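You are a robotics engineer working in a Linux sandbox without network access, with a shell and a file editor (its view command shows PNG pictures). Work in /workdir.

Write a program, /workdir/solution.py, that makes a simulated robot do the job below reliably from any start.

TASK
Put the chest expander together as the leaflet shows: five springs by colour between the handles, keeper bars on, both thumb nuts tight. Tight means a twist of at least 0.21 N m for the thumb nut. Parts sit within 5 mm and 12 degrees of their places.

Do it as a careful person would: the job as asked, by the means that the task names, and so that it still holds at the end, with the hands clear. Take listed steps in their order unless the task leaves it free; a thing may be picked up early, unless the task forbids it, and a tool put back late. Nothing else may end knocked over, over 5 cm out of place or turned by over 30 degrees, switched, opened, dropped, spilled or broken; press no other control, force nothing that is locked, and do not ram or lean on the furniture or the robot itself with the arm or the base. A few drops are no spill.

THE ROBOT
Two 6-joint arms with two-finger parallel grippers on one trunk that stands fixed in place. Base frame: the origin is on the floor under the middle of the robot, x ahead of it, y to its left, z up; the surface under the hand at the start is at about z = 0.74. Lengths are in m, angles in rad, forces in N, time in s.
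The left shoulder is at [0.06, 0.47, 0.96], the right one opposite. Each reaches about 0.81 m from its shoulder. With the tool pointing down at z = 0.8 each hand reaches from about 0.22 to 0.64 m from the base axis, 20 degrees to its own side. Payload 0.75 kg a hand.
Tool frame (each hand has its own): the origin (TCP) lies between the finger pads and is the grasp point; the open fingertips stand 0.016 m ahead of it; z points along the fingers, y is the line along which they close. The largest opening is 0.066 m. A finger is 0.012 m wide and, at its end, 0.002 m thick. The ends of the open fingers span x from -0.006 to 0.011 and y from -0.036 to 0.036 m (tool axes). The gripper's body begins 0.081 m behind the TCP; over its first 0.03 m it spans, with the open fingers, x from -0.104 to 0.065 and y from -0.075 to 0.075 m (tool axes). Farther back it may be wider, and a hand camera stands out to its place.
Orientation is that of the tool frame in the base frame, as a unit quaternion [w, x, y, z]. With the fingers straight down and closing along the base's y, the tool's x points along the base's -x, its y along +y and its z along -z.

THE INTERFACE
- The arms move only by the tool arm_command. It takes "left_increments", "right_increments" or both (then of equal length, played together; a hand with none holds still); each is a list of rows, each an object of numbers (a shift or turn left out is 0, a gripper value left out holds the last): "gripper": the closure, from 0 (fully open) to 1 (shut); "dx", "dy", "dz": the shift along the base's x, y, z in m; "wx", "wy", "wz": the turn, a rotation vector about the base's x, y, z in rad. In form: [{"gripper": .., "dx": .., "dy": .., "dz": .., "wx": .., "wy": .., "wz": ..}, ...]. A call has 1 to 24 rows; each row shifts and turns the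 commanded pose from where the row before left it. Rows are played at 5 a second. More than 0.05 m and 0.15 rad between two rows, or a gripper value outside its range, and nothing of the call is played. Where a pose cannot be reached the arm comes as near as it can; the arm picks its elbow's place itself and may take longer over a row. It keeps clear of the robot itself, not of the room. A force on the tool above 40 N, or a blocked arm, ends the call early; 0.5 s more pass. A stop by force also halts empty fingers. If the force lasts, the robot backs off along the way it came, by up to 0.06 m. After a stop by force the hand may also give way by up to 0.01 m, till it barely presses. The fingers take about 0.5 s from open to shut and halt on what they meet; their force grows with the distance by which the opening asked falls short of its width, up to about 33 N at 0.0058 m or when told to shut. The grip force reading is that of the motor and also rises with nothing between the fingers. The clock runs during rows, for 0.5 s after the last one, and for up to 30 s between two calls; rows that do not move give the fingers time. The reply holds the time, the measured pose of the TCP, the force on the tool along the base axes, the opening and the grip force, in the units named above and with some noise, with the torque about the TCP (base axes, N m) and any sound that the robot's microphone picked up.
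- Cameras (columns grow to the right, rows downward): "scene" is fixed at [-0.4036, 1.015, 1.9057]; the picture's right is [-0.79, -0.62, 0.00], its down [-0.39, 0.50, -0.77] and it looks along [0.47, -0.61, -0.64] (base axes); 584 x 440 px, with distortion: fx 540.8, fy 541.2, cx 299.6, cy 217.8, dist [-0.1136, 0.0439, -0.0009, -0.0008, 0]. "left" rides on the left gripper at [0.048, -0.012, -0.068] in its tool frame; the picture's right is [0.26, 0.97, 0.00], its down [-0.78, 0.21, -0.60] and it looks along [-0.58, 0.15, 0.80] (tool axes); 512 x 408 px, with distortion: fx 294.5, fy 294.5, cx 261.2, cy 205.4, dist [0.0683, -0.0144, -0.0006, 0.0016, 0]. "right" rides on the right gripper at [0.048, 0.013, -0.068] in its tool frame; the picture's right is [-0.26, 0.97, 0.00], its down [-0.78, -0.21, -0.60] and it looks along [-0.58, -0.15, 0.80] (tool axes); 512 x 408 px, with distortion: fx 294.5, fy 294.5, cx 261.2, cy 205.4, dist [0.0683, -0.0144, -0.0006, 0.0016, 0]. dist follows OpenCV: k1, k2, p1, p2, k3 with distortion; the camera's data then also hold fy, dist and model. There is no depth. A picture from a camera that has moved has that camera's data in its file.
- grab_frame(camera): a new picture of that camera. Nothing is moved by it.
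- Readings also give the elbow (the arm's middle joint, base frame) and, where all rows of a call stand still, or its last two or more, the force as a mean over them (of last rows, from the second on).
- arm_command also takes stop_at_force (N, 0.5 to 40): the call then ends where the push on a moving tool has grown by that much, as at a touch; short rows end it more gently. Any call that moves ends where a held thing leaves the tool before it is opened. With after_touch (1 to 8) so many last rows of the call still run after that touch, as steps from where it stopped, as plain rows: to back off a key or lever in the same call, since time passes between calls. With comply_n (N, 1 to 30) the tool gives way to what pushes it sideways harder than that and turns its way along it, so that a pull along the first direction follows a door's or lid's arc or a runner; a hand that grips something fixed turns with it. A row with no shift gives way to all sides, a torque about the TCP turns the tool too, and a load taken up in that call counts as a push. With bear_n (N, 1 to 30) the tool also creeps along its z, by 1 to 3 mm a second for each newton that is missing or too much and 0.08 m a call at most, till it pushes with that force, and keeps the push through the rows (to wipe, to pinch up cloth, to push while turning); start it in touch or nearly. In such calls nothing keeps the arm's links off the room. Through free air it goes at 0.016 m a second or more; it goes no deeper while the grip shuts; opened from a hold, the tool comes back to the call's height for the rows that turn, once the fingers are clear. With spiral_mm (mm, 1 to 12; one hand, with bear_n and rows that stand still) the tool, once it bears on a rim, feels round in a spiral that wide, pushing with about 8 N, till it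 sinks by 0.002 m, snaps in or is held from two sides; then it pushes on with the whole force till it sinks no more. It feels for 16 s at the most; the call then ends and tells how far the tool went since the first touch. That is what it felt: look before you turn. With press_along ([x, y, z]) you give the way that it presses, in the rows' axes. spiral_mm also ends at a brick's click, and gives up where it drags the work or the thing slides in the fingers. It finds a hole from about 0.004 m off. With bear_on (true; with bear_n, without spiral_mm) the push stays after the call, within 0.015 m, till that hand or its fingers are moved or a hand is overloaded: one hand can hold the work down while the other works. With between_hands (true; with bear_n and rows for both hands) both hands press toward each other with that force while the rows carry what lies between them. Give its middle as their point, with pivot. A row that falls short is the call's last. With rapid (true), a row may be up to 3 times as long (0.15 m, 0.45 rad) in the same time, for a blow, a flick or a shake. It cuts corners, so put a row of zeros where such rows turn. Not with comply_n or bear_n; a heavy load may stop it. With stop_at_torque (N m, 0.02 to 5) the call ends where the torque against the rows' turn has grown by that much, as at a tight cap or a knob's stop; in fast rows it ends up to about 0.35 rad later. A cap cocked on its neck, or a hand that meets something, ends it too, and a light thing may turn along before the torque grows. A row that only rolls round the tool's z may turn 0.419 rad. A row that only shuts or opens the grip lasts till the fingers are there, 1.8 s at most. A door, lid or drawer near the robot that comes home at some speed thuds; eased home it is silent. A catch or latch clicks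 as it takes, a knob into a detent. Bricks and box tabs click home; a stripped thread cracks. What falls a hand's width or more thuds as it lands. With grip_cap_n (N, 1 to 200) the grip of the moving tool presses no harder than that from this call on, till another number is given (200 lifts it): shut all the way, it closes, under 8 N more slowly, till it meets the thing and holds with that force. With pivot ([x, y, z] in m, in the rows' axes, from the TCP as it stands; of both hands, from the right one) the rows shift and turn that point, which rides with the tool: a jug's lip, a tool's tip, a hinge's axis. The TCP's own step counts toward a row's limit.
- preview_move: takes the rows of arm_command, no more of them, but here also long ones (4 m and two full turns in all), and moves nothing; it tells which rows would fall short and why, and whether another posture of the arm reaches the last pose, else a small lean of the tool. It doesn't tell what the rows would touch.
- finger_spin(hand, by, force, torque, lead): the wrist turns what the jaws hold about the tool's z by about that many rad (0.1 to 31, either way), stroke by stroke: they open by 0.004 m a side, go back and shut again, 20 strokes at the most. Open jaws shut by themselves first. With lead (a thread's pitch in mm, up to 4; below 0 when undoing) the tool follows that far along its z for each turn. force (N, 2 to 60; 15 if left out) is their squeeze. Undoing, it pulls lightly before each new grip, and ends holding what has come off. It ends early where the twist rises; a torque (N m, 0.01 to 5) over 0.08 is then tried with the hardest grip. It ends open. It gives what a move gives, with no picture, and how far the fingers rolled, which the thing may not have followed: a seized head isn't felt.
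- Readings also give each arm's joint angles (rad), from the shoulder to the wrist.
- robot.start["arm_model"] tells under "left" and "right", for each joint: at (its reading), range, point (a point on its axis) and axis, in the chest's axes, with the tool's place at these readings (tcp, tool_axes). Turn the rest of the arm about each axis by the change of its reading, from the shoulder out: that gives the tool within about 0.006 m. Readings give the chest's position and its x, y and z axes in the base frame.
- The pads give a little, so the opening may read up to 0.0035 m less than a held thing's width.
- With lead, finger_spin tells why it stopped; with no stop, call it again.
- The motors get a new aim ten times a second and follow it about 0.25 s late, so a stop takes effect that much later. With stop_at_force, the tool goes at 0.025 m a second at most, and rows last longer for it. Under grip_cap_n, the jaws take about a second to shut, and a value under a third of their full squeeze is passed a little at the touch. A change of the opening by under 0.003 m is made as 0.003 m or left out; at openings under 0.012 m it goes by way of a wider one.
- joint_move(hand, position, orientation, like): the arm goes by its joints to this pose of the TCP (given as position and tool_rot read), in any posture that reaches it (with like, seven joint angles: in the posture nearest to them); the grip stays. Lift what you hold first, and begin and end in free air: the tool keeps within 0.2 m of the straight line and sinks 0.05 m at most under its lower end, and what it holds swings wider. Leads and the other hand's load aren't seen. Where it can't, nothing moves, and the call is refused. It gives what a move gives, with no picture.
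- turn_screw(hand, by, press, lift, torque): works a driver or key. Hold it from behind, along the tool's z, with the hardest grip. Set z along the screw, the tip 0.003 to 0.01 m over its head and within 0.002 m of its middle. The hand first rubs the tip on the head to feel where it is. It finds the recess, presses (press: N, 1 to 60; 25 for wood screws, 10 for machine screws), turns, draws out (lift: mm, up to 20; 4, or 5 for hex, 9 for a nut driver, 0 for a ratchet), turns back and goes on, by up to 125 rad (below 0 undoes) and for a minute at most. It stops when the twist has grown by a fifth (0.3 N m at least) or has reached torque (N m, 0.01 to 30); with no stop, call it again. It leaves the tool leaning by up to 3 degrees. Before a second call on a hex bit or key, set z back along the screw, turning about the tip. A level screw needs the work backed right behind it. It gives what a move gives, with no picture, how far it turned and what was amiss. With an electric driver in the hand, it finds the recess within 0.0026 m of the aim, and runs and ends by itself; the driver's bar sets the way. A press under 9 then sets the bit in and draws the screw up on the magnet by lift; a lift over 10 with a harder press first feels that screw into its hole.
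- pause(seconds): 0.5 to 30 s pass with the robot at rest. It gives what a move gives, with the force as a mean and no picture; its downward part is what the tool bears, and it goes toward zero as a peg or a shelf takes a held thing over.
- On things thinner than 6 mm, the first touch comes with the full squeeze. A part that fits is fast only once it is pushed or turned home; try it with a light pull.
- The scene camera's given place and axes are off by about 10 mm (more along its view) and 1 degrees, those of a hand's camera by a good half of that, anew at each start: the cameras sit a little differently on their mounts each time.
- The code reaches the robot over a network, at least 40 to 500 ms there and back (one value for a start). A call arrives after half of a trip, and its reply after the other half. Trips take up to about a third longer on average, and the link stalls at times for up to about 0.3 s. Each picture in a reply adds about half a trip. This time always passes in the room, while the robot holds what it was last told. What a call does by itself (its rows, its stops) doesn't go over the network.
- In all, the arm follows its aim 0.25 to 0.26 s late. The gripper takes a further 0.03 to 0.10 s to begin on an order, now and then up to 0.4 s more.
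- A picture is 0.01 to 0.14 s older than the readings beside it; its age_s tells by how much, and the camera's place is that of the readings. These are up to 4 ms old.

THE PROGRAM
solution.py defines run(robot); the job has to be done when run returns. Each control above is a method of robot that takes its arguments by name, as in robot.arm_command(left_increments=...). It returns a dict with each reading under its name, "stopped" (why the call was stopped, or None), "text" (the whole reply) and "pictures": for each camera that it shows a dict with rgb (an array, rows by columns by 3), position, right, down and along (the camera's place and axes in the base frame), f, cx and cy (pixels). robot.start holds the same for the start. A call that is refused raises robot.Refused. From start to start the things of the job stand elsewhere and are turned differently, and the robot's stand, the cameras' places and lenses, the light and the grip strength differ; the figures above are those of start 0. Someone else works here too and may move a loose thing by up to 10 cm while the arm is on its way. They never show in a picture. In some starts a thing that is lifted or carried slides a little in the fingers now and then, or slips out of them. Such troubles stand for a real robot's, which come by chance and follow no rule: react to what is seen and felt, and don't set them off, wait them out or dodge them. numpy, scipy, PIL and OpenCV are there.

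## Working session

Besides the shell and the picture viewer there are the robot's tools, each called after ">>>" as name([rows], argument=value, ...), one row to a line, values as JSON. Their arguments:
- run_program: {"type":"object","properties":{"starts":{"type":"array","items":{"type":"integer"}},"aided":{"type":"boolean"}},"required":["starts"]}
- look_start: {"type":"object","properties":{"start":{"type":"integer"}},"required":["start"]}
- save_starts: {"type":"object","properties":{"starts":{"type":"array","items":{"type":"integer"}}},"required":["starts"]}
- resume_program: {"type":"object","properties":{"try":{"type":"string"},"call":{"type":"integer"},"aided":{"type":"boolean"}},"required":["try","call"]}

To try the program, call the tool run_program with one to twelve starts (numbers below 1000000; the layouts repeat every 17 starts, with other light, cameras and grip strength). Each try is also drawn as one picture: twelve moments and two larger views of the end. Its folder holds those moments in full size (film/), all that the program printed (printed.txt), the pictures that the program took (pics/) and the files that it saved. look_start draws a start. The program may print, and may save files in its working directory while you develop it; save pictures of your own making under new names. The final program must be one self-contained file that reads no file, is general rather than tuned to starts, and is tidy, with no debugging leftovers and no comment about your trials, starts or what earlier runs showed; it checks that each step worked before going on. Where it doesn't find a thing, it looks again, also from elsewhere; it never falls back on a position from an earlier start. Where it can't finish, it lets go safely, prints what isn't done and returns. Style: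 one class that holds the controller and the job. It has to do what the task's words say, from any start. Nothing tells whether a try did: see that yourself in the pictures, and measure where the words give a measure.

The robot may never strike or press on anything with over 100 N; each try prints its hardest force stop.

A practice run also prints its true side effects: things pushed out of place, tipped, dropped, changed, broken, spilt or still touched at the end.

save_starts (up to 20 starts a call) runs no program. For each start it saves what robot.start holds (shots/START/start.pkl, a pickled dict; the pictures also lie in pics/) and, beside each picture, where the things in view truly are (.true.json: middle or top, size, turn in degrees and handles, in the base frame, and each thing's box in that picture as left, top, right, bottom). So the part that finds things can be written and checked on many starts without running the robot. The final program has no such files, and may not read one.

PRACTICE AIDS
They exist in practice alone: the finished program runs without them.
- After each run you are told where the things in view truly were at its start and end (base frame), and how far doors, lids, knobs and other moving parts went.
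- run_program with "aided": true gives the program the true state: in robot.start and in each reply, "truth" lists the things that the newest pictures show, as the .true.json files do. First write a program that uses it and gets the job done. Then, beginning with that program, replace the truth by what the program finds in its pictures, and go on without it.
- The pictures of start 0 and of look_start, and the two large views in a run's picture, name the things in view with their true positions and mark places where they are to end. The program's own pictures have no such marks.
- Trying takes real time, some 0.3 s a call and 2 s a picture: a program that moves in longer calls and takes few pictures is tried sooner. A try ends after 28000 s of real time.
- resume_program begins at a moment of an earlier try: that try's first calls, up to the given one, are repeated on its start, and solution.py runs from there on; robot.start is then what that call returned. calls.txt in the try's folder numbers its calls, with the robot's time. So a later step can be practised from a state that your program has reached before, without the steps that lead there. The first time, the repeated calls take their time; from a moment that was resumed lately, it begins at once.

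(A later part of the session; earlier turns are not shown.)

```bash
cd /workdir; cat src/b_filter.py
```

```text
    def __init__(self, robot):
        self.robot, self.reply = robot, robot.start
        self.random = np.random.default_rng(0)
        self.doubt, self.site, self.undone = np.zeros((0, 0)), None, [("the whole expander", None, None)]
        self.tries = Counter()
        self.leeway, self.bent = 0.0025, 0.0                    # the skew that passes, and that to hold while tightening
        self.arms = self.left, self.right = self.new_arm("left", 1), self.new_arm("right", -1)
        handle, keeper, quarter = handle_shape(), keeper_shape(), np.pi / 2
        handle.holds = holds([((0, y, 3), yaw, 23.2, 0, False) for y in (14, -14) for yaw in (quarter, -quarter)]
                             + [((-85, 0, 9), yaw, 25.6, 0.15, True) for yaw in (quarter, -quarter)], (0, 0.15, -0.15))
        keeper.holds = holds([((0, 0, 3), yaw, 20, 0, False) for yaw in (quarter, -quarter)], 
                             (0, 0.15, -0.15, 0.28, -0.28, 0.36, -0.36))
        self.attitudes = [nut_shape(angle) for angle in (0, 0.7, quarter, np.pi)]
        for nut in self.attitudes:
            height = max(nut.middle - 6.5, 2.5)
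            nut.holds = holds([((1.5 * np.cos(yaw), 1.5 * np.sin(yaw), height), yaw, 27.2, 0, False)
                               for yaw in np.arange(0, 6, np.pi if nut.period else np.pi / 6)])
            nut.slanted, = holds([((-2, 0, max(nut.middle - 6, 1.8)), np.pi, 27.2, 0, False)], tilts=[-0.6])
        self.barred = handle_shape(barred=True)
        self.barred.holds = [hold for hold in handle.holds if hold.round]
        self.handles = [self.new_part("handle", handle, 0.004, 0.012) for _ in range(2)]
        self.springs = [self.new_part(colour + " spring", spring_shape(colour), 0.019, 0.0)
                        for colour in ("yellow", "blue", "red", "blue", "yellow")]
        for spring in self.springs:
            spring.model.holds = holds([((x, 0, -3.5), yaw, 12.9, 0, True) for x, yaw in ((90, 0), (-90, np.pi))])
        self.boards = [self.new_part(tint + " board", board_shape(tint, rails), 0.0, BOARD)
                       for tint, rails in (("pale", ()), ("dark", (-120, 120)))]
        self.keepers = [self.new_part("keeper bar", keeper, 0.007, 0.009) for _ in range(2)]
        self.nuts = [self.new_part("thumb nut", self.attitudes[0], 0.007, 0.013) for _ in range(2)]
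        self.parts = self.boards + self.handles + [self.springs[k] for k in (2, 1, 3, 0, 4)] + self.keepers + self.nuts

    # ------------------------------------------------------------------------------ the filter

    def new_state(self, sigmas):
        first = len(self.doubt)
        self.doubt = np.pad(self.doubt, (0, len(sigmas)))
        self.doubt[first:, first:] = spread(*sigmas)
        return slice(first, first + len(sigmas))

    def new_arm(self, name, side):
        start = self.robot.start
        model, picture = start["arm_model"][name], start["pictures"][name]
        chest = frame(start["chest position"], np.transpose(start["chest axes"]))
        axes = np.array(model["axis"])[JOINTS] @ chest[:3, :3].T
        arm = SimpleNamespace(
            name=name, side=side, zero=np.array(model["at"])[JOINTS], limits=np.array(model["range"])[JOINTS],
            points=carry(chest, np.array(model["point"])[JOINTS]), axes=axes / np.linalg.norm(axes, axis=1)[:, None],
            home=chest @ step(twist(frame(model["tcp"], np.transpose(model["tool_axes"])))),
            joints=np.array(start[name + "_joint angles"])[JOINTS], width=start[name + "_grip_width"],
            offsets=np.zeros(6), play=np.zeros(6), shift=np.zeros(3), band=self.BAND, bias=self.SAG,
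            gains=None, part=None, shut=False, adrift=True, down=False, tight=False, drag=None,
            at_offsets=self.new_state([0.04] * 6), at_play=self.new_state(self.PLAY),
            at_shift=self.new_state([0.004] * 3), at_mount=self.new_state([0.005] * 3 + [0.008] * 3))
        arm.aim = arm.joints + self.SAG
        camera = frame(picture["position"], np.transpose([picture[axis] for axis in ("right", "down", "along")]))
        arm.mount = inverse(chain(arm, arm.joints)[0]) @ step(twist(camera))
        arm.lens = np.array([[picture["f"], 0, picture["cx"]], [0, picture["f"], picture["cy"]], [0, 0, 1]])
        true_lens = arm.lens + np.diag([0, picture["fy"] - picture["f"], 0])
        arm.grid = cv2.initUndistortRectifyMap(true_lens, np.array(picture["dist"], float), None, arm.lens,
                                               picture["rgb"].shape[1::-1], cv2.CV_32FC1)
        return arm

    def new_part(self, name, model, height, rim):
        """height: its usual place over the table; rim: that of its outline over its own origin."""
        return SimpleNamespace(at=self.new_state([0.0] * 6), name=name, kind=name.split()[-1], model=model,
                               height=height, rim=rim, home=None, pose=None, holder=None, missing=False)

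    def tool(self, arm):
        """Where the tool truly is."""
        return frame(arm.shift) @ chain(arm, arm.joints + arm.offsets + arm.play)[0]

    def tool_rates(self, arm):
        rates = np.zeros((6, len(self.doubt)))
        twists = adjoint(frame(arm.shift)) @ chain(arm, arm.joints + arm.offsets + arm.play)[1]
        rates[:, arm.at_offsets], rates[:, arm.at_play], rates[:3, arm.at_shift] = twists, twists, np.eye(3)
        return rates

    def camera(self, arm):
        return self.tool(arm) @ arm.mount

    def place(self, part):
        """Where a part is in the room; part.pose is in the tool's frame while a hand holds it."""
        return self.tool(part.holder) @ part.pose if part.holder else part.pose

    def place_rates(self, part):
        rates = self.tool_rates(part.holder) if part.holder else np.zeros((6, len(self.doubt)))
        if part.at:
            rates[:, part.at] = adjoint(self.place(part))
        return rates

    def in_camera(self, arm, part):
        """The part's pose in an arm's camera, and how that changes with the state."""
        camera, place, rates = self.camera(arm), self.place(part), self.tool_rates(arm)
        rates[:, arm.at_mount] = adjoint(camera)
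        return inverse(camera) @ place, adjoint(inverse(place)) @ (self.place_rates(part) - rates)

    def correct(self, change):
        for arm in self.arms:
            arm.offsets, arm.play = arm.offsets + change[arm.at_offsets], arm.play + change[arm.at_play]
            arm.shift, arm.mount = arm.shift + change[arm.at_shift], arm.mount @ step(change[arm.at_mount])
        for part in self.parts:
            if part.pose is not None:
                part.pose = part.pose @ step(change[part.at])

    def fuse(self, expect, measured, info, pull=0.0):
        """Updates the filter with a measured pose; expect() gives the filter's own idea of it, with rates."""
        total = np.zeros(len(self.doubt))
        for _ in range(3):
            expected, rates = expect()
            gain = self.doubt @ rates.T @ np.linalg.inv(np.eye(6) + info @ rates @ self.doubt @ rates.T)
            change = gain @ (info @ (twist(inverse(expected) @ measured) + rates @ total) + pull)
            self.correct(change - total)
            total = change
        self.doubt = self.doubt - gain @ info @ rates @ self.doubt
        self.doubt = (self.doubt + self.doubt.T) / 2

    def absorb(self, reply):
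        """Takes in the readings of a reply. A joint that has moved has a new slack."""
        self.reply = reply
        for arm in self.arms:
            joints = np.array(reply[arm.name + "_joint angles"])[JOINTS]
            travel = np.abs(joints - arm.joints)
            arm.joints, arm.width = joints, reply[arm.name + "_grip_width"]
            kept = np.exp(-travel / 0.03)
            arm.play = arm.play * kept
            self.doubt[arm.at_play] *= kept[:, None]
            self.doubt[:, arm.at_play] *= kept
            self.doubt[arm.at_play, arm.at_play] += np.diag((1 - kept ** 2) * self.PLAY ** 2)
            self.doubt[arm.at_offsets, arm.at_offsets] += np.eye(6) * 0.001 ** 2 * max(*travel[:5], 0.1 * travel[5])
        return reply

    @staticmethod
    def shaken(part, shift, rise):
        """The doubt of a part whose rim may have gone so far sideways and so far up or down."""
        radius = (part.model.high - part.model.low).max() / 2
        roll = min(shift * 50, 0.4) if part.kind == "spring" else rise / radius
        return spread(shift, shift, rise, roll, rise / radius, min(shift / radius, 0.4))

    @staticmethod
    def slid(part, amount):
        """The doubt of a held part that may have slid along the pads or turned between them."""
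        lever = adjoint(inverse(part.pose) @ frame(TIP))
        most = [1, 0.0005, 1, 1 if part.holder.hold.round else 0.008, 1, 0.015]
        return lever @ spread(*np.minimum(amount * np.array([0.001, 0.0004, 0.001, 0.03, 0.03, 0.012]), most)) @ lever.T

    def shake(self, parts, shift, rise=0.0):
        for part in parts:
            self.doubt[part.at, part.at] += self.shaken(part, shift, rise)

    def forget(self, part, pose, doubt=0.0):
        """Gives a part a new pose that owes nothing to what was known of it."""
        self.doubt[part.at], self.doubt[:, part.at] = 0, 0
        self.doubt[part.at, part.at], part.pose, part.holder = doubt, pose, None

    def hand_over(self, part, holder):
        """From now on the part moves with the holder's tool, or with nothing."""
        place, rates = self.place(part), self.place_rates(part)
        part.holder, part.pose = holder, inverse(self.tool(holder)) @ place if holder else place
        change = np.eye(len(self.doubt))
        change[part.at] = adjoint(inverse(place)) @ (rates - (self.tool_rates(holder) if holder else 0))
        self.doubt = change @ self.doubt @ change.T

    # ---------------------------------------------------------------------------------- seeing

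    def develop(self, arm, picture):
        """Undistorts a picture, finds the fingers in it and masks them."""
        image = cv2.remap(picture["rgb"].astype(np.float32), *arm.grid, cv2.INTER_CUBIC, None, cv2.BORDER_REPLICATE)
        arm.gains = white_balance(image) if arm.gains is None else arm.gains
        (xs, ys), (rows, columns) = arm.grid, image.shape[:2]
        valid = (xs > 3) & (xs < columns - 4) & (ys > 2) & (ys < rows - 3)
        valid[[0, -1]], valid[:, [0, -1]] = False, False
        view = prepare(image * arm.gains, valid, arm.gains)
        view.arm, view.lens, view.fits, view.things = arm, arm.lens, {}, []
        if arm.width > 0.06 and np.trace(self.doubt[arm.at_mount, arm.at_mount][:3, :3]) > 0.0005 ** 2:
            fingers = SimpleNamespace(name="fingers", model=finger_shape(arm.width), pose=np.eye(4), holder=arm, at=None)
            view.things = [(fingers.model, inverse(arm.mount))]
            fit = self.fit(view, fingers, 0.0)
            if fit and fit.support > 0.7:
                self.fuse(lambda: self.in_camera(arm, fingers), fit.pose, fit.info, fit.pull)
        xs, ys = np.meshgrid(np.arange(1.5, columns, 4), np.arange(1.5, rows, 4))
        rays = np.c_[xs.ravel(), ys.ravel(), np.ones(xs.size)] @ np.linalg.inv(arm.lens).T
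        hand = hand_shape(arm.width)
        hand.planes.pop()
        covered = hidden(hand, arm.mount[:3, 3], carry(arm.mount, rays), 8e-4).reshape(xs.shape)
        view.valid = valid & (cv2.resize(covered.astype(np.float32), (columns, rows)) < 0.3)
        view.blurred = {}
        return view

    def stage(self, view):
        """Lists everything that may hide a part, posed in the camera's frame."""
        other = self.other(view.arm)
        things = [(part.model, self.place(part)) for part in self.parts if part.pose is not None]
        back = inverse(self.camera(view.arm))
        view.things = [(model, back @ pose) for model, pose in things + [(hand_shape(other.width), self.tool(other))]]

    def other(self, arm):
        return self.right if arm is self.left else self.left

    @staticmethod
    def in_sight(view, points, things):
        """Which points of the camera's frame are in the picture and not behind one of the things."""
        clear = (points[:, 2] > 0.02) & view.valid[pixels(view, points)]
        for model, pose in things:
            middle, radius = carry(pose, (model.low + model.high) / 2), np.linalg.norm(model.high - model.low) / 2
            nearest = points * np.clip(points @ middle / np.square(points).sum(1), 0, 1)[:, None]
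            near = np.flatnonzero(clear & (np.linalg.norm(nearest - middle, axis=1) < radius + 0.005))
            if len(near):
                back = inverse(pose)
                clear[near] = ~hidden(model, back[:3, 3], carry(back, points[near]))
        return clear

    def fit(self, view, part, extra, narrow=None):
        """Looks for a part about where it is expected, with some extra doubt. None if too little of it is in sight."""
        model = part.model
        expected, rates = self.in_camera(view.arm, part)
        doubt = rates @ self.doubt @ rates.T + extra
        if narrow is not None:
            doubt = np.linalg.solve(np.eye(6) + doubt @ narrow, doubt)
        others = [(m, p) for m, p in view.things if m is not model or np.abs(p - expected).max() > 1e-6]

        def visible(pose):
            chosen = outline(model, inverse(pose)[:3, 3])
            clear = self.in_sight(view, carry(pose, np.vstack([model.points[chosen], model.spots + (0, 0, 5e-4)])),
                                  others + [(model, pose)])
            chosen, spots = chosen[clear[:len(chosen)]], np.flatnonzero(clear[len(chosen):])
            return (chosen, spots) if image_edges(view, model, pose, chosen)[3].sum() > 50 else None

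        samples = visible(expected)
        pose = samples and search(view, model, expected, doubt, *samples, self.random)
        for _ in range(2):
            samples = samples and visible(pose)
            if not samples:
                return None
            fit = refine(view, model, pose, expected, doubt, samples[0])
            pose = fit.pose
        spots = samples[1]
        cues = view.cues[(SENSES + model.tints[spots], *pixels(view, carry(pose, model.spots[spots])))]
        fit.tint = (cues.sum() + 1) / (len(cues) + 1)
        fit.share = len(samples[0]) / len(outline(model, inverse(pose)[:3, 3]))
        return fit

    def unrest(self, part):
        """Four doubts for a part: it has stayed put, or has moved a little, somewhat or much."""
        if part.holder:
            return [self.slid(part, amount) for amount in (0, 0.5, 1.5, 5)]
        return [self.shaken(part, shift, 0 if part.kind in ("handle", "board") else rise)
                for shift, rise in ((0, 0), (0.0015, 0.0003), (0.004, 0.003), (0.015, 0.004))]

    def track(self, view, part, wanted):
        """Follows a known part into a picture. A wanted one is sought further off, too."""
        levels, best = self.unrest(part), None
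        self.stage(view)
        for level in range(4 if wanted else 2):
            fit = self.fit(view, part, levels[level])
            if fit and fit.share > 0.6 and fit.support < 0.45:
                part.missing = True
            if fit and (fit.tint > 0.35 or not level) and not self.taken(view, part, fit) and (
                    not best or fit.support > best.support + 0.05):
                best = fit
            if best and best.support > (0.85 if wanted and not level else 0.78):
                break
            if level and not part.holder and (not fit or fit.share < 0.2):
                break
        if not best or best.support < (0.63 if wanted else 0.72):
            return
        expected, rates = self.in_camera(view.arm, part)
        lead = best.info @ twist(inverse(expected) @ best.pose) + best.pull

        def weigh(level):
            """The evidence for a level of unrest, and by how many deviations the fit would then move the state."""
            doubt = rates @ self.doubt @ rates.T + levels[level]
            blend = np.eye(6) + best.info @ doubt
            pull = np.linalg.solve(blend, lead)
            return lead @ doubt @ pull / 2 - np.linalg.slogdet(blend)[1] / 2 - 3 * level, level, np.sqrt(pull @ doubt @ pull)

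        _, best.level, best.surprise = max(map(weigh, range(len(levels))))
        if best.surprise < 6 and (best.level < 2 or wanted and best.support > 0.72):
            self.doubt[part.at, part.at] += levels[best.level]
            self.accept(view, part, best)
        else:
            self.report("rejected", part, wanted, best.level, round(best.surprise, 1), round(best.support, 2), round(best.share, 2))

    def accept(self, view, part, fit):
        self.fuse(lambda: self.in_camera(view.arm, part), fit.pose, fit.info, fit.pull)
        view.fits[id(part)], part.missing = fit, False

    def detect(self, view, part):
        """Seeks a part of unknown place all over the table in a picture."""
        corner, pitch = np.array([0.15, view.arm.side * 0.28 - 0.5]), 0.0015
        height = TABLE + part.height
        above = prepare(*from_above(view, self.camera(view.arm), height + part.rim, corner, (440, 668), pitch), view.arm.gains)
        pattern = self.attitudes[0] if part in self.nuts else part.model
        scores, headings = match(blurred_cues(above, 2.5)[:, ::2, ::2], pattern, 2 * pitch)
        rows, columns = np.nonzero((scores == cv2.dilate(scores, np.ones((9, 9)))) & above.valid[::2, ::2] & (scores > 0.7))
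        guesses = []
        for row, column in sorted(zip(rows, columns), key=lambda cell: -scores[cell])[:6]:
            pose = flat(*corner + 2 * pitch * np.array([column, row]), height, headings[row, column])
            guesses += [(*guess, scores[row, column]) for guess in self.ways_up(part, pose)]
        self.identify(view, part, guesses)

    def ways_up(self, part, pose):
        """The models and poses that a part at this place may have: once the work has begun, a nut may have tumbled."""
        if part not in self.nuts or self.site is None:
            return [(part.model, pose)]
        return [(model, pose @ flat(0, 0, 0, yaw)) for model in self.attitudes
                for yaw in np.arange(0, max(model.period, 0.1), np.pi / 4)]

    def identify(self, view, part, guesses):
        """Gives a part the best of some guesses (model, pose, head start), or no place if none fits the picture."""
        height, roll, pitch = {"board": (0.0003, 0.001, 0.001), "spring": (0.005, 0.4, 0.025),
                               "nut": (0.01, 0.025, 0.025)}.get(part.kind, (0.005, 0.025, 0.025))
        found, model, doubt = [], part.model, spread(0.2, 0.2, height, roll, pitch, 1.0)
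        view.fits.pop(id(part), None)
        for part.model, pose, lead in guesses:
            self.forget(part, pose, doubt)
            self.stage(view)
            sight = carry(inverse(pose), self.camera(view.arm)[:3, 3])
            narrow = spread(0, 0, 0, 0, 0, 1 / 0.06)
            narrow[:3, :3] = (np.eye(3) - np.outer(sight, sight) / (sight @ sight)) / 0.004 ** 2
            fit = self.fit(view, part, 0.0, narrow)
            self.note(view, part, fit, lead)
            if fit and fit.support > 0.68 and fit.tint > 0.45 and fit.share > 0.5 and not self.taken(view, part, fit):
                found.append((fit.likeness + lead + 0.03 * (part.model is model), part.model, pose, fit))
        _, part.model, pose, fit = max(found, key=lambda option: option[0], default=(0, model, None, None))
        self.forget(part, pose, doubt)
        if fit:
            self.accept(view, part, fit)

    def taken(self, view, part, fit):
        """Whether another part of the same kind already lies where this one seems to be."""
        spot = carry(self.camera(view.arm), fit.pose[:3, 3])
        return not part.holder and any(
            np.linalg.norm(other.pose[:3, 3] - spot) < 0.012 for other in self.parts
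            if other is not part and other.pose is not None and not other.holder and other.kind == part.kind)

    def study(self, view, wanted=()):
        """Follows the known parts that a picture shows well, then seeks the wanted ones of unknown place."""
        eye = self.camera(view.arm)[:3, 3]
        unknown = [part for part in wanted if part.pose is None]
        for part in self.parts:
            if part.pose is not None:
                distance = np.linalg.norm(self.place(part)[:3, 3] - eye)
                if part in wanted or (eye[2] > TABLE + 0.25 if part in self.boards else distance < 0.33):
                    self.track(view, part, part in wanted)
        for part in wanted:
            fit = view.fits.get(id(part))
            if part in unknown:
                self.detect(view, part)
            elif part in self.nuts and fit and self.seems_tumbled(part, fit):
                self.identify(view, part, [(*guess, 0) for guess in self.ways_up(part, self.level(part.pose))])
        return all(id(part) in view.fits for part in wanted[:1])

    def seems_tumbled(self, nut, fit):
        """Whether a near and slanting view of a loose nut disagrees with its model."""
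        sight = inverse(fit.pose)[:3, 3]
        return (self.site is not None and not nut.holder and not self.is_seated(nut) and fit.likeness < 0.75
                and sight[2] / 0.98 < np.linalg.norm(sight) < 0.25)

    def note(self, *args):
        pass
```

```bash
cd /workdir; cat src/c_motion.py src/d_survey.py
```

```text
    # ---------------------------------------------------------------------------------- moving

    def call(self, control, **arguments):
        reply = self.absorb(getattr(self.robot, control)(**arguments))
        for arm in self.arms:
            if reply["stopped"] and arm.name + "_increments" in arguments:
                arm.aim, arm.adrift = arm.joints + self.SAG, True
        return reply

    def reach(self, arm, goal, elbow=0.5):
        """The joint readings that put the tool truly at the goal, or None if the arm cannot take that pose well."""
        bearing = -np.arctan2(*(goal[:3, 3] - arm.points[1])[1::-1])
        seed = np.array([arm.side * bearing, 0, 1.2, 0, 1.4, arm.side * (bearing + yaw_of(goal) + np.pi)])
        joints = solve(arm, frame(-arm.shift) @ goal, seed + arm.offsets)
        if joints is None:
            return None
        joints = joints - arm.offsets
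        joints[5] = wrap(joints[5])
        inside = (joints > arm.limits[:, 0] + 0.06).all() and (joints < arm.limits[:, 1] - 0.06).all()
        return joints if inside and joints[2] > elbow and abs(joints[3]) < 1.5 and joints[4] > 0.25 else None

    def move(self, arm, goal, pace=1.0, touch=False):
        target = self.reach(arm, goal, elbow=0.3)
        if target is None:
            raise RuntimeError(f"the {arm.name} hand cannot reach {goal[:3, 3].round(2)}")
        self.drive(arm, target - arm.play * np.exp(-np.abs(target - arm.joints) / 0.03), pace, touch)

    def drive(self, arm, target, pace=1.0, touch=False):
        """Takes the tool along a straight line to these joint readings, aiming past each joint's friction."""
        start = arm.joints
        begin, end = chain(arm, start)[0], chain(arm, target)[0]
        span = max(np.linalg.norm(end[:3, 3] - begin[:3, 3]) / 0.04, np.abs(target - start).max() / 0.11)
        count = int(np.ceil(1.5 * span / pace + 1e-6))
        rows, before, aim = [], start, chain(arm, arm.aim)[0]
        for share in 0.5 - 0.5 * np.cos(np.pi * np.arange(1, count + 1) / count):
            joints = start + share * (target - start)
            on_line = frame((begin + share * (end - begin))[:3, 3], chain(arm, joints)[0][:3, :3])
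            straight = solve(arm, on_line, joints)
            joints = straight if straight is not None and straight[2] > 0.3 else joints
            sense = np.sign(joints - before) * (np.abs(joints - start) > 0.001)
            before, arm.aim = joints, joints + arm.bias + arm.band * sense
            rows += self.rows(aim, chain(arm, arm.aim)[0])
            aim = chain(arm, arm.aim)[0]
        for first in range(0, len(rows), 24):
            stopped = self.call("arm_command", **{arm.name + "_increments": rows[first:first + 24]})["stopped"]
            if stopped:
                raise RuntimeError(stopped)
        if not touch:
            error, far = target - arm.joints, np.abs(target - start).max() > 0.1
            arm.bias = arm.bias + error * (0.9 if far else 0.3)
            arm.band = np.clip(arm.band + error * sense * (0.03 if far else 0.15), 0.5 * self.BAND, 1.6 * self.BAND)

    @staticmethod
    def rows(begin, end):
        change = np.r_[end[:3, 3] - begin[:3, 3], twist(end @ inverse(begin))[3:]]
        count = int(max(np.linalg.norm(change[:3]) / 0.049, np.linalg.norm(change[3:]) / 0.148)) + 1
        return [dict(zip(("dx", "dy", "dz", "wx", "wy", "wz"), map(float, change / count))) for _ in range(count)]

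    def miss(self, arm, goal, points=((0, 0, 0.012),)):
        """How far these points of the tool are from where the goal would put them."""
        return carry(self.tool(arm), points) - carry(goal, points)

    def nudge(self, arm, goal, points=((0, 0, 0.012),), touch=False, pace=1.0):
        """A small correction. A heavy joint takes part only if it gains more than its sticking costs."""
        tool, twists = self.tool(arm), self.tool_rates(arm)[:, arm.at_offsets]
        weights = np.array([1, 1, 0.5]) / np.sqrt(len(points))
        rates = np.vstack([(twists[:3] + np.cross(twists[3:].T, point).T) * weights[:, None]
                           for point in carry(tool, points)] + [0.04 * twists[3:]])
        gap = np.r_[(-self.miss(arm, goal, points) * weights).ravel(), 0.04 * twist(goal @ inverse(tool))[3:]]
        options = []
        for heavy in itertools.product((0, 1), repeat=3):
            used = np.array(heavy + (1, 1, 1))
            change = np.linalg.lstsq(rates * used, gap, rcond=None)[0]
            cost = np.square(gap - rates @ change).sum() + np.square(rates * used * 0.0025).sum()
            options.append((cost, heavy, change))
        self.drive(arm, arm.joints + min(options)[2], pace, touch)

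    def settle(self, arm, goal, within, points=((0, 0, 0.012),), height=0.0015, tries=10):
        """Corrects the pose until the points are close enough to their places, or the tool proves to be held up."""
        bias, held_up = arm.bias, 0
        for _ in range(tries):
            miss = self.miss(arm, goal, points)
            if np.linalg.norm(miss[:, :2], axis=1).max() < within and abs(miss[:, 2].mean()) < height:
                return True
            held_up = held_up + 1 if miss[:, 2].mean() > height else 0
            if held_up > 3:
                break
            self.nudge(arm, goal, points)
        arm.bias = bias
        return False

    def roll(self, arm, angle, rate=0.4, still=0, **options):
        """Turns the wrist alone, clockwise as seen from above. Tells why it was stopped, if it was."""
        count = min(int(abs(angle) / rate) + 1, 24)
        row = dict(zip(("wx", "wy", "wz"), map(float, -arm.side * chain(arm, arm.aim)[1][3:, 5] * angle / count)))
        arm.aim = arm.aim - (0, 0, 0, 0, 0, arm.side * angle)
        rows = [row] * count + [{"dx": 0.0}] * still
        return self.call("arm_command", **{arm.name + "_increments": rows}, **options)["stopped"]

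    @staticmethod
    def wound(arm):
        """How far the wrist stands anticlockwise of the middle of its range."""
        return arm.side * arm.joints[5]

    def relax(self, arm):
        """Takes back any push, so that the tool stays where it is when the fingers open."""
        self.drive(arm, arm.joints, touch=True)

    def grip(self, arm, width, **options):
        closure, arm.shut = float(np.clip(1 - width / self.OPEN, 0, 1)), width == 0
        self.call("arm_command", **{arm.name + "_increments": [{"gripper": closure}]}, **options)

    def look(self, arm, *wanted):
        """Takes a picture at rest and learns from it. Tells whether the first wanted part was made out."""
        self.call("pause", seconds=0.5)
        view = self.develop(arm, self.robot.grab_frame(camera=arm.name)["pictures"][arm.name])
        self.view = view
        return self.study(view, wanted)

    def viewpoint(self, arm, spot, distance, yaw=np.pi, tilts=(0, 0.25, 0.5)):
        """A tool pose within reach from which the camera has the spot above the middle of its picture."""
        for tilt, swing in itertools.product(tilts, (0, 0.4, -0.4, 0.8, -0.8)):
            pose = downward((0, 0, 0), yaw + swing, tilt)
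            pose = frame(spot - carry(pose @ arm.mount, distance * np.array([0, -0.28, 0.96]))) @ pose
            if self.reach(arm, pose) is not None:
                return pose
        return None

    def travel(self, arm, goal, pace=1.0):
        """Goes to a pose at a height that clears everything on the table."""
        here = self.tool(arm)
        if np.linalg.norm((goal - here)[:2, 3]) > 0.03 or np.linalg.norm(twist(inverse(here) @ goal)[3:]) > 0.3:
            self.make_room(arm, goal)
            self.rise(arm)
            if goal[2, 3] < self.CLEAR - 0.01:
                self.move(arm, raised(goal, self.CLEAR - goal[2, 3]), pace)
        self.move(arm, goal, pace)

    def make_room(self, arm, goal):
        """Sends the other hand to its side if it is in the way."""
        other = self.other(arm)
        gaps = np.linspace(self.tool(arm)[:2, 3], goal[:2, 3], 9) - self.tool(other)[:2, 3]
        if np.linalg.norm(gaps, axis=1).min() < 0.235 or (arm.side * gaps[:, 1]).min() < 0.12:
            self.rest(other)

    def release(self, arm):
        """Opens the fingers round a nut on its stud or a handle on the table."""
        self.relax(arm)
        for handle in self.handles:
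            if handle.holder is arm:
                self.hand_over(handle, None)
                self.shake([handle], 0.003)
                self.rests(handle, TABLE)
        self.grip(arm, 0.048, grip_cap_n=200)

    def rise(self, arm):
        if arm.shut and not arm.part:
            self.release(arm)
        here = self.tool(arm)
        if here[2, 3] < self.CLEAR - 0.01:
            self.move(arm, raised(here, self.CLEAR - here[2, 3]), pace=0.5)

    def rest(self, arm):
        """Takes a hand to its side. If a stop has left the arm with an unknown aim, it is given a known one there."""
        self.rise(arm)
        self.move(arm, downward((0.36, arm.side * 0.45, 1.0), np.pi))
        if arm.adrift:
            pose = chain(arm, arm.joints + self.SAG)[0]
            arm.aim, arm.bias, arm.adrift = arm.joints + self.SAG, self.SAG, False
            self.call("joint_move", hand=arm.name, position=pose[:3, 3].tolist(), like=self.reply[arm.name + "_joint angles"],
                      orientation=np.roll(Rotation.from_matrix(pose[:3, :3]).as_quat(), 1).tolist())

    # ---------------------------------------------------------------------------- the overview

    def survey(self):
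        """Finds all parts, calibrates both arms on them and maps the bare table."""
        views = []

        def look_from(arm, pose, parts):
            if pose is not None:
                self.travel(arm, pose)
                self.look(arm, *parts)
                views.append((arm, arm.joints, SimpleNamespace(image=self.view.image, valid=self.view.valid, lens=arm.lens)))

        lots = self.handles + self.keepers + self.nuts, self.springs
        for arm, board, parts in zip(self.arms, self.boards, lots):
            for x, y, z in itertools.product((0.33, 0.42, 0.25), (0.35, 0.25, 0.45), (1.08, 1.0)):
                if board.pose is None:
                    look_from(arm, downward((x, arm.side * y, z), np.pi), [board])
            if board.pose is None:
                raise RuntimeError(f"the {board.name} is not to be seen")
            for x, y, distance, swing in ((0, 0, 0.38, 0), (-0.04, 0.05, 0.3, 0.5), (0.02, 0, 0.3, -0.5),
                                          (-0.05, -0.17, 0.36, 0), (-0.1, -0.3, 0.42, -0.2)):
                spot = board.pose[:3, 3] + (x, arm.side * y, 0)
                shared = self.handles if arm is self.right and y < -0.1 else []
                look_from(arm, self.viewpoint(arm, spot, distance, np.pi + arm.side * swing), [board] + parts + shared)
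        for part in self.parts:
            if part.pose is None:
                self.find(part)
        self.map_table(views)

    def relate(self, handle):
        """Takes one picture of a handle together with the spring board, which ties the two arms' views together."""
        pose = self.viewpoint(self.right, 0.55 * handle.pose[:3, 3] + 0.45 * self.boards[1].pose[:3, 3], 0.42)
        if pose is not None:
            self.travel(self.right, pose)
            self.look(self.right, handle, self.boards[1])

    def find(self, part, afresh=False):
        """Seeks a part, first about where it was last seen, then over both halves of the table."""
        spots = [] if part.pose is None else [np.r_[part.pose[:2, 3], TABLE]] * 2
        if afresh:
            self.forget(part, None)
        middle = (self.boards[0].pose[:3, 3] + self.boards[1].pose[:3, 3]) / 2
        side = -1 if part in self.springs else 1
        spots += [middle + (x, half * y, 0) for half in (side, -side) for y in (0.33, 0.13, 0.48) for x in (-0.07, 0.08)]
        for k, spot in enumerate(spots):
            arm = min(self.arms, key=lambda arm: self.distance(arm, spot[:2]))
            pose = self.viewpoint(arm, spot, 0.3, np.pi + (0.35 if k % 2 else -0.35))
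            if pose is None:
                continue
            self.travel(arm, pose)
            if part.pose is None or not self.look(arm, part):
                self.forget(part, None)
                self.look(arm, part)
            if part.pose is not None:
                return
        raise RuntimeError(f"a {part.name} is not to be seen")

    @staticmethod
    def footprint(parts, poses=None, margin=0.0):
        """The cells of the map that these parts cover."""
        cells = np.zeros(MAP_SIZE[::-1], np.uint8)
        for part, pose in zip(parts, poses or [part.pose for part in parts]):
            (x0, y0, _), (x1, y1, _) = part.model.low - margin, part.model.high + margin
            corners = carry(pose, [(x0, y0, 0), (x1, y0, 0), (x1, y1, 0), (x0, y1, 0)])[:, :2]
            cv2.fillConvexPoly(cells, np.rint((corners - MAP_CORNER) / MAP_PITCH).astype(np.int32), 1)
        return cells > 0

    def map_table(self, views):
        """Marks the cells that have the table's own colour, or that only a part or a board covers."""
        covered = self.footprint(self.parts, margin=0.012)
        around = self.footprint(self.boards, margin=0.05) & ~covered
        votes = np.zeros(covered.shape)
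        for arm, joints, view in views:
            camera = frame(arm.shift) @ chain(arm, joints + arm.offsets)[0] @ arm.mount
            view.image = cv2.GaussianBlur(view.image, (0, 0), 1.2)
            image, valid = from_above(view, camera, TABLE, MAP_CORNER, MAP_SIZE, MAP_PITCH)
            if (valid & around).sum() > 200:
                ratio = np.log(image.clip(5) / np.median(image[valid & around], axis=0))
                alike = (np.ptp(ratio, axis=2) < 0.17) & (np.abs(ratio.mean(2) + 0.05) < 0.45)
                votes += valid * np.where(alike, 1.5, -1)
        bare = cv2.morphologyEx((votes > 0).astype(np.uint8), cv2.MORPH_OPEN, np.ones((3, 3)))
        count, labels = cv2.connectedComponents(bare)
        bare = np.isin(labels, [k for k in range(1, count) if (labels[around] == k).sum() > 50])
        hull = np.zeros(bare.shape, np.uint8)
        cv2.fillConvexPoly(hull, cv2.convexHull(np.argwhere(bare | self.footprint(self.boards))[:, ::-1].astype(np.int32)), 1)
        self.table = cv2.morphologyEx((bare | covered).astype(np.uint8), cv2.MORPH_CLOSE, np.ones((5, 5))) & hull > 0
```

```bash
cd /workdir; cat src/e_handle.py
```

```text
    # ------------------------------------------------------------------- taking and laying down

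    @staticmethod
    def level(pose):
        return flat(*pose[:3, 3], yaw_of(pose))

    def grasp_frame(self, part):
        """The part's pose as the holds are reckoned from it: a spring's roll and a doubtful slant do not count."""
        if part.holder and not part.model.period:
            axis = part.holder.hold.pose[:3, :3] @ part.pose[:3, 2]
            slant = np.cross((0, 0, 1), axis) * (axis[2] < 0.997)
            return frame(part.pose[:3, 3], part.holder.hold.pose[:3, :3].T @ turn(slant))
        if part in self.springs:
            along = part.pose[:3, 0]
            across = np.cross((0, 0, -1 if part.holder else 1), along)
            across /= np.linalg.norm(across)
            return frame(part.pose[:3, 3], np.c_[along, across, np.cross(along, across)])
        return self.level(part.pose) if not part.holder and part.pose[2, 2] > 0.998 else part.pose

    def carrying(self, arm, goal, rise=0.0):
        """The tool pose that has the held part so far above the goal."""
        return raised(goal, rise) @ inverse(self.grasp_frame(arm.part))

    @staticmethod
    def alike(part, pose):
        """All poses in which the part would lie just as in this one."""
        return [pose @ flat(0, 0, 0, yaw) for yaw in np.arange(0, 6.2, part.model.period or np.pi / 6)]

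    def crowded(self, part, tool, width):
        """Whether the opened fingers would meet another part."""
        points = np.array([(x * (1 + rise / 25), side * (width / 2 + thick * (0.002 + rise * 4.5e-4)), 0.016 - rise * 1e-3)
                           for x in (-0.004, 0.003, 0.01) for side in (1, -1) for thick in (0, 1) for rise in (0, 6, 12, 20, 30)])
        return any(inside(other.model, carry(inverse(other.pose) @ tool, points), 5e-4) for other in self.parts
                   if other is not part and other not in self.boards and other.pose is not None and not other.holder)

    def ways(self, arm, part, start, goal):
        """The cost of each hold for carrying a part from start to goal, and the goal's best form for it."""
        poses = np.array([hold.pose for hold in part.model.holds])
        goals = self.alike(part, goal)
        there = np.array([strain(arm, goal @ poses) for goal in goals])
        costs = np.array([hold.cost for hold in part.model.holds]) + strain(arm, start @ poses) + there.min(0)
        return costs, [goals[k] for k in there.argmin(0)]

    def best_way(self, part, goal, arms, suits=lambda hold, end: True):
        """Arm, hold and goal for one carry, or None if no single arm can do it."""
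        start, options = self.grasp_frame(part), []
        for arm in arms:
            costs, goals = self.ways(arm, part, start, goal)
            options += [(cost, arm, hold, end) for cost, hold, end in zip(costs, part.model.holds, goals)
                        if cost < np.inf and suits(hold, end)]
        for cost, arm, hold, end in sorted(options, key=lambda option: option[0]):
            if all(self.reach(arm, raised(pose @ hold.pose, rise), elbow=0.42) is not None
                   for pose in (start, end) for rise in (0, 0.08)) and not self.crowded(part, start @ hold.pose, hold.width + 0.008):
                return SimpleNamespace(cost=cost, arm=arm, hold=hold, goal=end)
        return None

    def free_poses(self, model, height, ignored, yaws, rank, margin, count=12):
        """For each heading, the best-ranked places where a model fits on the bare table."""
        others = [part for part in self.parts if part not in ignored and part.pose is not None and not part.holder]
        free = (self.table & ~self.footprint(others, margin=margin)).astype(np.uint8)
        for yaw in yaws:
            (x0, y0, _), (x1, y1, _) = model.low, model.high
            corners = carry(flat(0, 0, 0, yaw), [(x0, y0, 0), (x1, y0, 0), (x1, y1, 0), (x0, y1, 0)])[:, :2] / MAP_PITCH
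            half = int(np.abs(corners).max()) + 1
            kernel = cv2.fillConvexPoly(np.zeros((2 * half + 1,) * 2, np.uint8), np.rint(corners + half).astype(np.int32), 1)
            places = MAP_CORNER + MAP_PITCH * np.argwhere(cv2.erode(free, kernel, borderValue=0))[:, ::-1]
            for k in np.argsort(rank(places, yaw))[:count * 4:4]:
                yield flat(*places[k], height, yaw)

    def distance(self, arm, places):
        return np.linalg.norm(places - arm.points[1][:2], axis=-1)

    def stopover(self, part, goal, last):
        """A way to a free place from which the last arm can take the part on to its goal."""
        start = self.grasp_frame(part)
        first = min(self.arms, key=lambda arm: self.distance(arm, start[:2, 3]))
        padded = SimpleNamespace(low=part.model.low - 0.011, high=part.model.high + 0.011)
        options = []
        for pose in self.free_poses(padded, TABLE + (0.0075 if part in self.springs else 0), [part],
                                    np.arange(0, part.model.period or 0.1, np.pi / 6),
                                    lambda places, yaw: np.maximum(np.maximum(self.distance(first, places), self.distance(last, places)), 0.55)
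                                    + 0.05 * np.linalg.norm(places - start[:2, 3], axis=1), 0.015):
            options.append((self.ways(first, part, start, pose)[0].min() + self.ways(last, part, pose, goal)[0].min(), pose))
        for cost, pose in sorted(options, key=lambda option: option[0])[:8]:
            way = cost < np.inf and self.best_way(part, pose, [first])
            if way:
                return way
        raise RuntimeError(f"a {part.name} is out of reach")

    def grasp(self, part, way, margin=0.006):
        """Shuts the fingers on a part, after a look from above and another from close by."""
        arm, hold, model = way.arm, way.hold, part.model
        goal = self.grasp_frame(part) @ hold.pose
        for rise in (0.08, 0.022):
            self.travel(arm, raised(goal, rise))
            if not self.look(arm, part):
                part.missing = True
                raise RuntimeError("it is not where it was")
            if part.model is not model:
                raise RuntimeError("it lies another way up")
            before, goal = goal, self.grasp_frame(part) @ hold.pose
            if np.abs(twist(inverse(before) @ goal) / ([0.012] * 3 + [0.12] * 3)).max() > 1:
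                raise RuntimeError("it has been moved")
        self.grip(arm, hold.width + 2 * margin)
        self.settle(arm, raised(goal, 0.018), 0.0015, height=0.003)
        self.move(arm, raised(goal, 0.003))
        self.settle(arm, goal, 0.001, height=0.001, tries=5)
        self.shake([part], 0.0005)
        if np.linalg.norm(self.miss(arm, goal)) > 0.0035:
            raise RuntimeError("the fingers do not get to it")
        self.grip(arm, 0.0)
        self.report("gripped", part, mm(arm.width), six(inverse(goal) @ self.tool(arm)))
        if not -0.005 < arm.width - hold.width < 0.003:
            self.grip(arm, hold.width + 2 * margin)
            raise RuntimeError("the fingers missed it")
        # The shut fingers have centred the part and squared it to their faces.
        tips = self.tool(arm) @ frame(TIP)
        off = twist(inverse(tips) @ self.grasp_frame(part) @ hold.pose @ frame(TIP))
        off *= (0, 1, 0, 0, 0, part.model.period > 0)
        off[3] = 0 if hold.round else np.arcsin((inverse(tips) @ part.pose)[1, 2])
        self.forget(part, frame(TIP) @ step(-off) @ inverse(tips) @ part.pose)
        part.holder, arm.part, arm.hold = arm, part, hold
        self.doubt[part.at, part.at] += self.slid(part, 1.0)

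    def pick(self, part, way):
        if part.pose[2, 3] < TABLE + BOARD + 0.003:
            part.home = self.level(part.pose)
        self.grasp(part, way)
        self.move(way.arm, raised(self.tool(way.arm), 0.035), pace=0.4)

    def check_hold(self, arm, *others):
        """Checks by the opening and by a picture that the part is in the hand, and learns how it sits there."""
        part = arm.part
        if arm.width < arm.hold.width - 0.006:
            raise RuntimeError("it has slipped out")
        seen = self.look(arm, part, *others)
        self.report("held", part, mm(arm.width), six(part.pose @ arm.hold.pose))
        return seen

    def let_go(self, arm, margin=0.004):
        """Opens a little, rises clear, and only then opens wide."""
        part, arm.part = arm.part, None
        self.hand_over(part, None)
        self.shake([part], 0.0008, 0.002)
        self.grip(arm, arm.hold.width + 2 * margin)
        self.move(arm, raised(self.tool(arm), 0.03), pace=0.4)
        self.grip(arm, self.OPEN)
        self.move(arm, raised(self.tool(arm), 0.04))

    def lay(self, arm, goal, within=0.002, watched=False):
        """Lays the held part down; goal() tells where. The other hand's camera may help."""
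        part = arm.part
        if np.linalg.norm(self.miss(arm, self.carrying(arm, goal()))[0, :2]) > 0.02:
            self.travel(arm, self.carrying(arm, goal(), 0.04), pace=0.7)
            self.check_hold(arm)
            self.move(arm, self.carrying(arm, goal(), 0.007), pace=0.5)
        else:
            self.move(arm, raised(self.tool(arm), 0.004), pace=0.5)
            self.check_hold(arm)
        if watched:
            self.look(self.other(arm), *self.handles)
        corners = carry(part.pose, np.array([part.model.low, part.model.high]) * (1, 1, 0))
        self.settle(arm, self.carrying(arm, goal(), 0.0025), within, corners, 0.001)
        self.report("laid", part, six(inverse(goal()) @ self.place(part)), self.reply[arm.name + "_contact_force"])
        self.let_go(arm)
        self.rests(part, goal()[2, 3])
        part.missing = not self.look(arm, part)
        self.report("lies", part, six(inverse(goal()) @ self.place(part)))

    def rests(self, part, height, within=0.0002):
        """Tells the filter that a part has come to lie level at this height."""
        self.shake([part], 0, 0.01)
        self.fuse(lambda: (part.pose, adjoint(inverse(part.pose)) @ self.place_rates(part)),
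                  flat(*part.pose[:2, 3], height, yaw_of(part.pose)), spread(0, 0, 1, 0.1, 0.1, 0) / within ** 2)

    def off(self, part, goal):
        """How far the rim of a part is from where the goal would have it."""
        corners = np.array(list(itertools.product(*zip(part.model.low, part.model.high))))
        if not part.model.period:
            return np.linalg.norm(part.pose[:3, 3] - goal[:3, 3])
        return min(np.linalg.norm(carry(part.pose, corners) - carry(pose, corners), axis=1).max()
                   for pose in self.alike(part, goal))

    def bring(self, part, goal, arm, within=0.002, watched=False):
        """One carry toward a place on the table: to the place itself, or else to a stopover on the way there."""
        near = self.off(part, goal()) < 0.018
        way = self.best_way(part, goal(), [arm], lambda hold, end: not near or np.trace(inverse(end) @ part.pose) > 3)
        if way and way.cost < 1:
            turned = inverse(goal()) @ way.goal
            if watched:
                self.watch(self.other(arm))
            (self.grasp if near else self.pick)(part, way)
            self.lay(arm, lambda: goal() @ turned, within, watched)
        else:
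            way = self.stopover(part, goal(), arm)
            self.report("stopover", part, way.arm.name, six(way.goal), way.hold.tilt, way.hold.lean)
            self.pick(part, way)
            self.lay(way.arm, lambda: way.goal)

    def room(self, places, yaw):
        """How far the expander would stay from the boards, with its middle at these places."""
        own, gaps = turn((0, 0, yaw))[:2, :2], []
        for board in self.boards:
            axes = np.c_[own, board.pose[:2, :2]]
            extent = WHOLE.high[:2] @ np.abs(own.T @ axes) + board.model.high[:2] @ np.abs(board.pose[:2, :2].T @ axes)
            gaps.append((np.abs((places - board.pose[:2, 3]) @ axes) - extent).max(-1))
        return np.minimum(*gaps)

    def choose_site(self):
        """The middle of the expander, x toward the left handle: on bare table, each stud well within an arm's reach."""
        def rank(places, yaw):
            half, room = 0.12 * np.array([np.cos(yaw), np.sin(yaw)]), self.room(places, yaw)
            far = np.maximum(self.distance(self.left, places + half), self.distance(self.right, places - half))
            tight = 0.008 / np.maximum(room, 0.002) + 1000 * np.maximum(0.002 - room, 0)
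            return far + np.maximum((far - 0.53) / 0.04, 0) ** 3 + tight + 1.5 * abs(yaw - np.pi / 2)

        options, yaws = [], np.radians(np.arange(30, 151, 2))
        for overhang in (0, 0.008, 0.016):
            core = SimpleNamespace(low=WHOLE.low + (0, overhang, 0), high=WHOLE.high - (0, overhang, 0))
            options += [(rank(pose[:2, 3], yaw_of(pose)) + 40 * overhang, pose)
                        for pose in self.free_poses(core, TABLE, self.parts, yaws, rank, 0.0, 1)]
        if not options:
            raise RuntimeError("there is no room on the table")
        return min(options, key=lambda option: option[0])[1]

    def parking(self, part, arm):
        """A free place beside the work, well within an arm's reach."""
        def rank(places, yaw):
            aside = np.linalg.norm(places - self.site[:2, 3], axis=1)
            return np.abs(self.distance(arm, places) - 0.42) + 0.1 * aside + 10 * np.maximum(0.3 - aside, 0)

        padded = SimpleNamespace(low=part.model.low - 0.02, high=part.model.high + 0.02)
        return next(self.free_poses(padded, TABLE, [part], [np.pi / 2], rank, 0.01))
```

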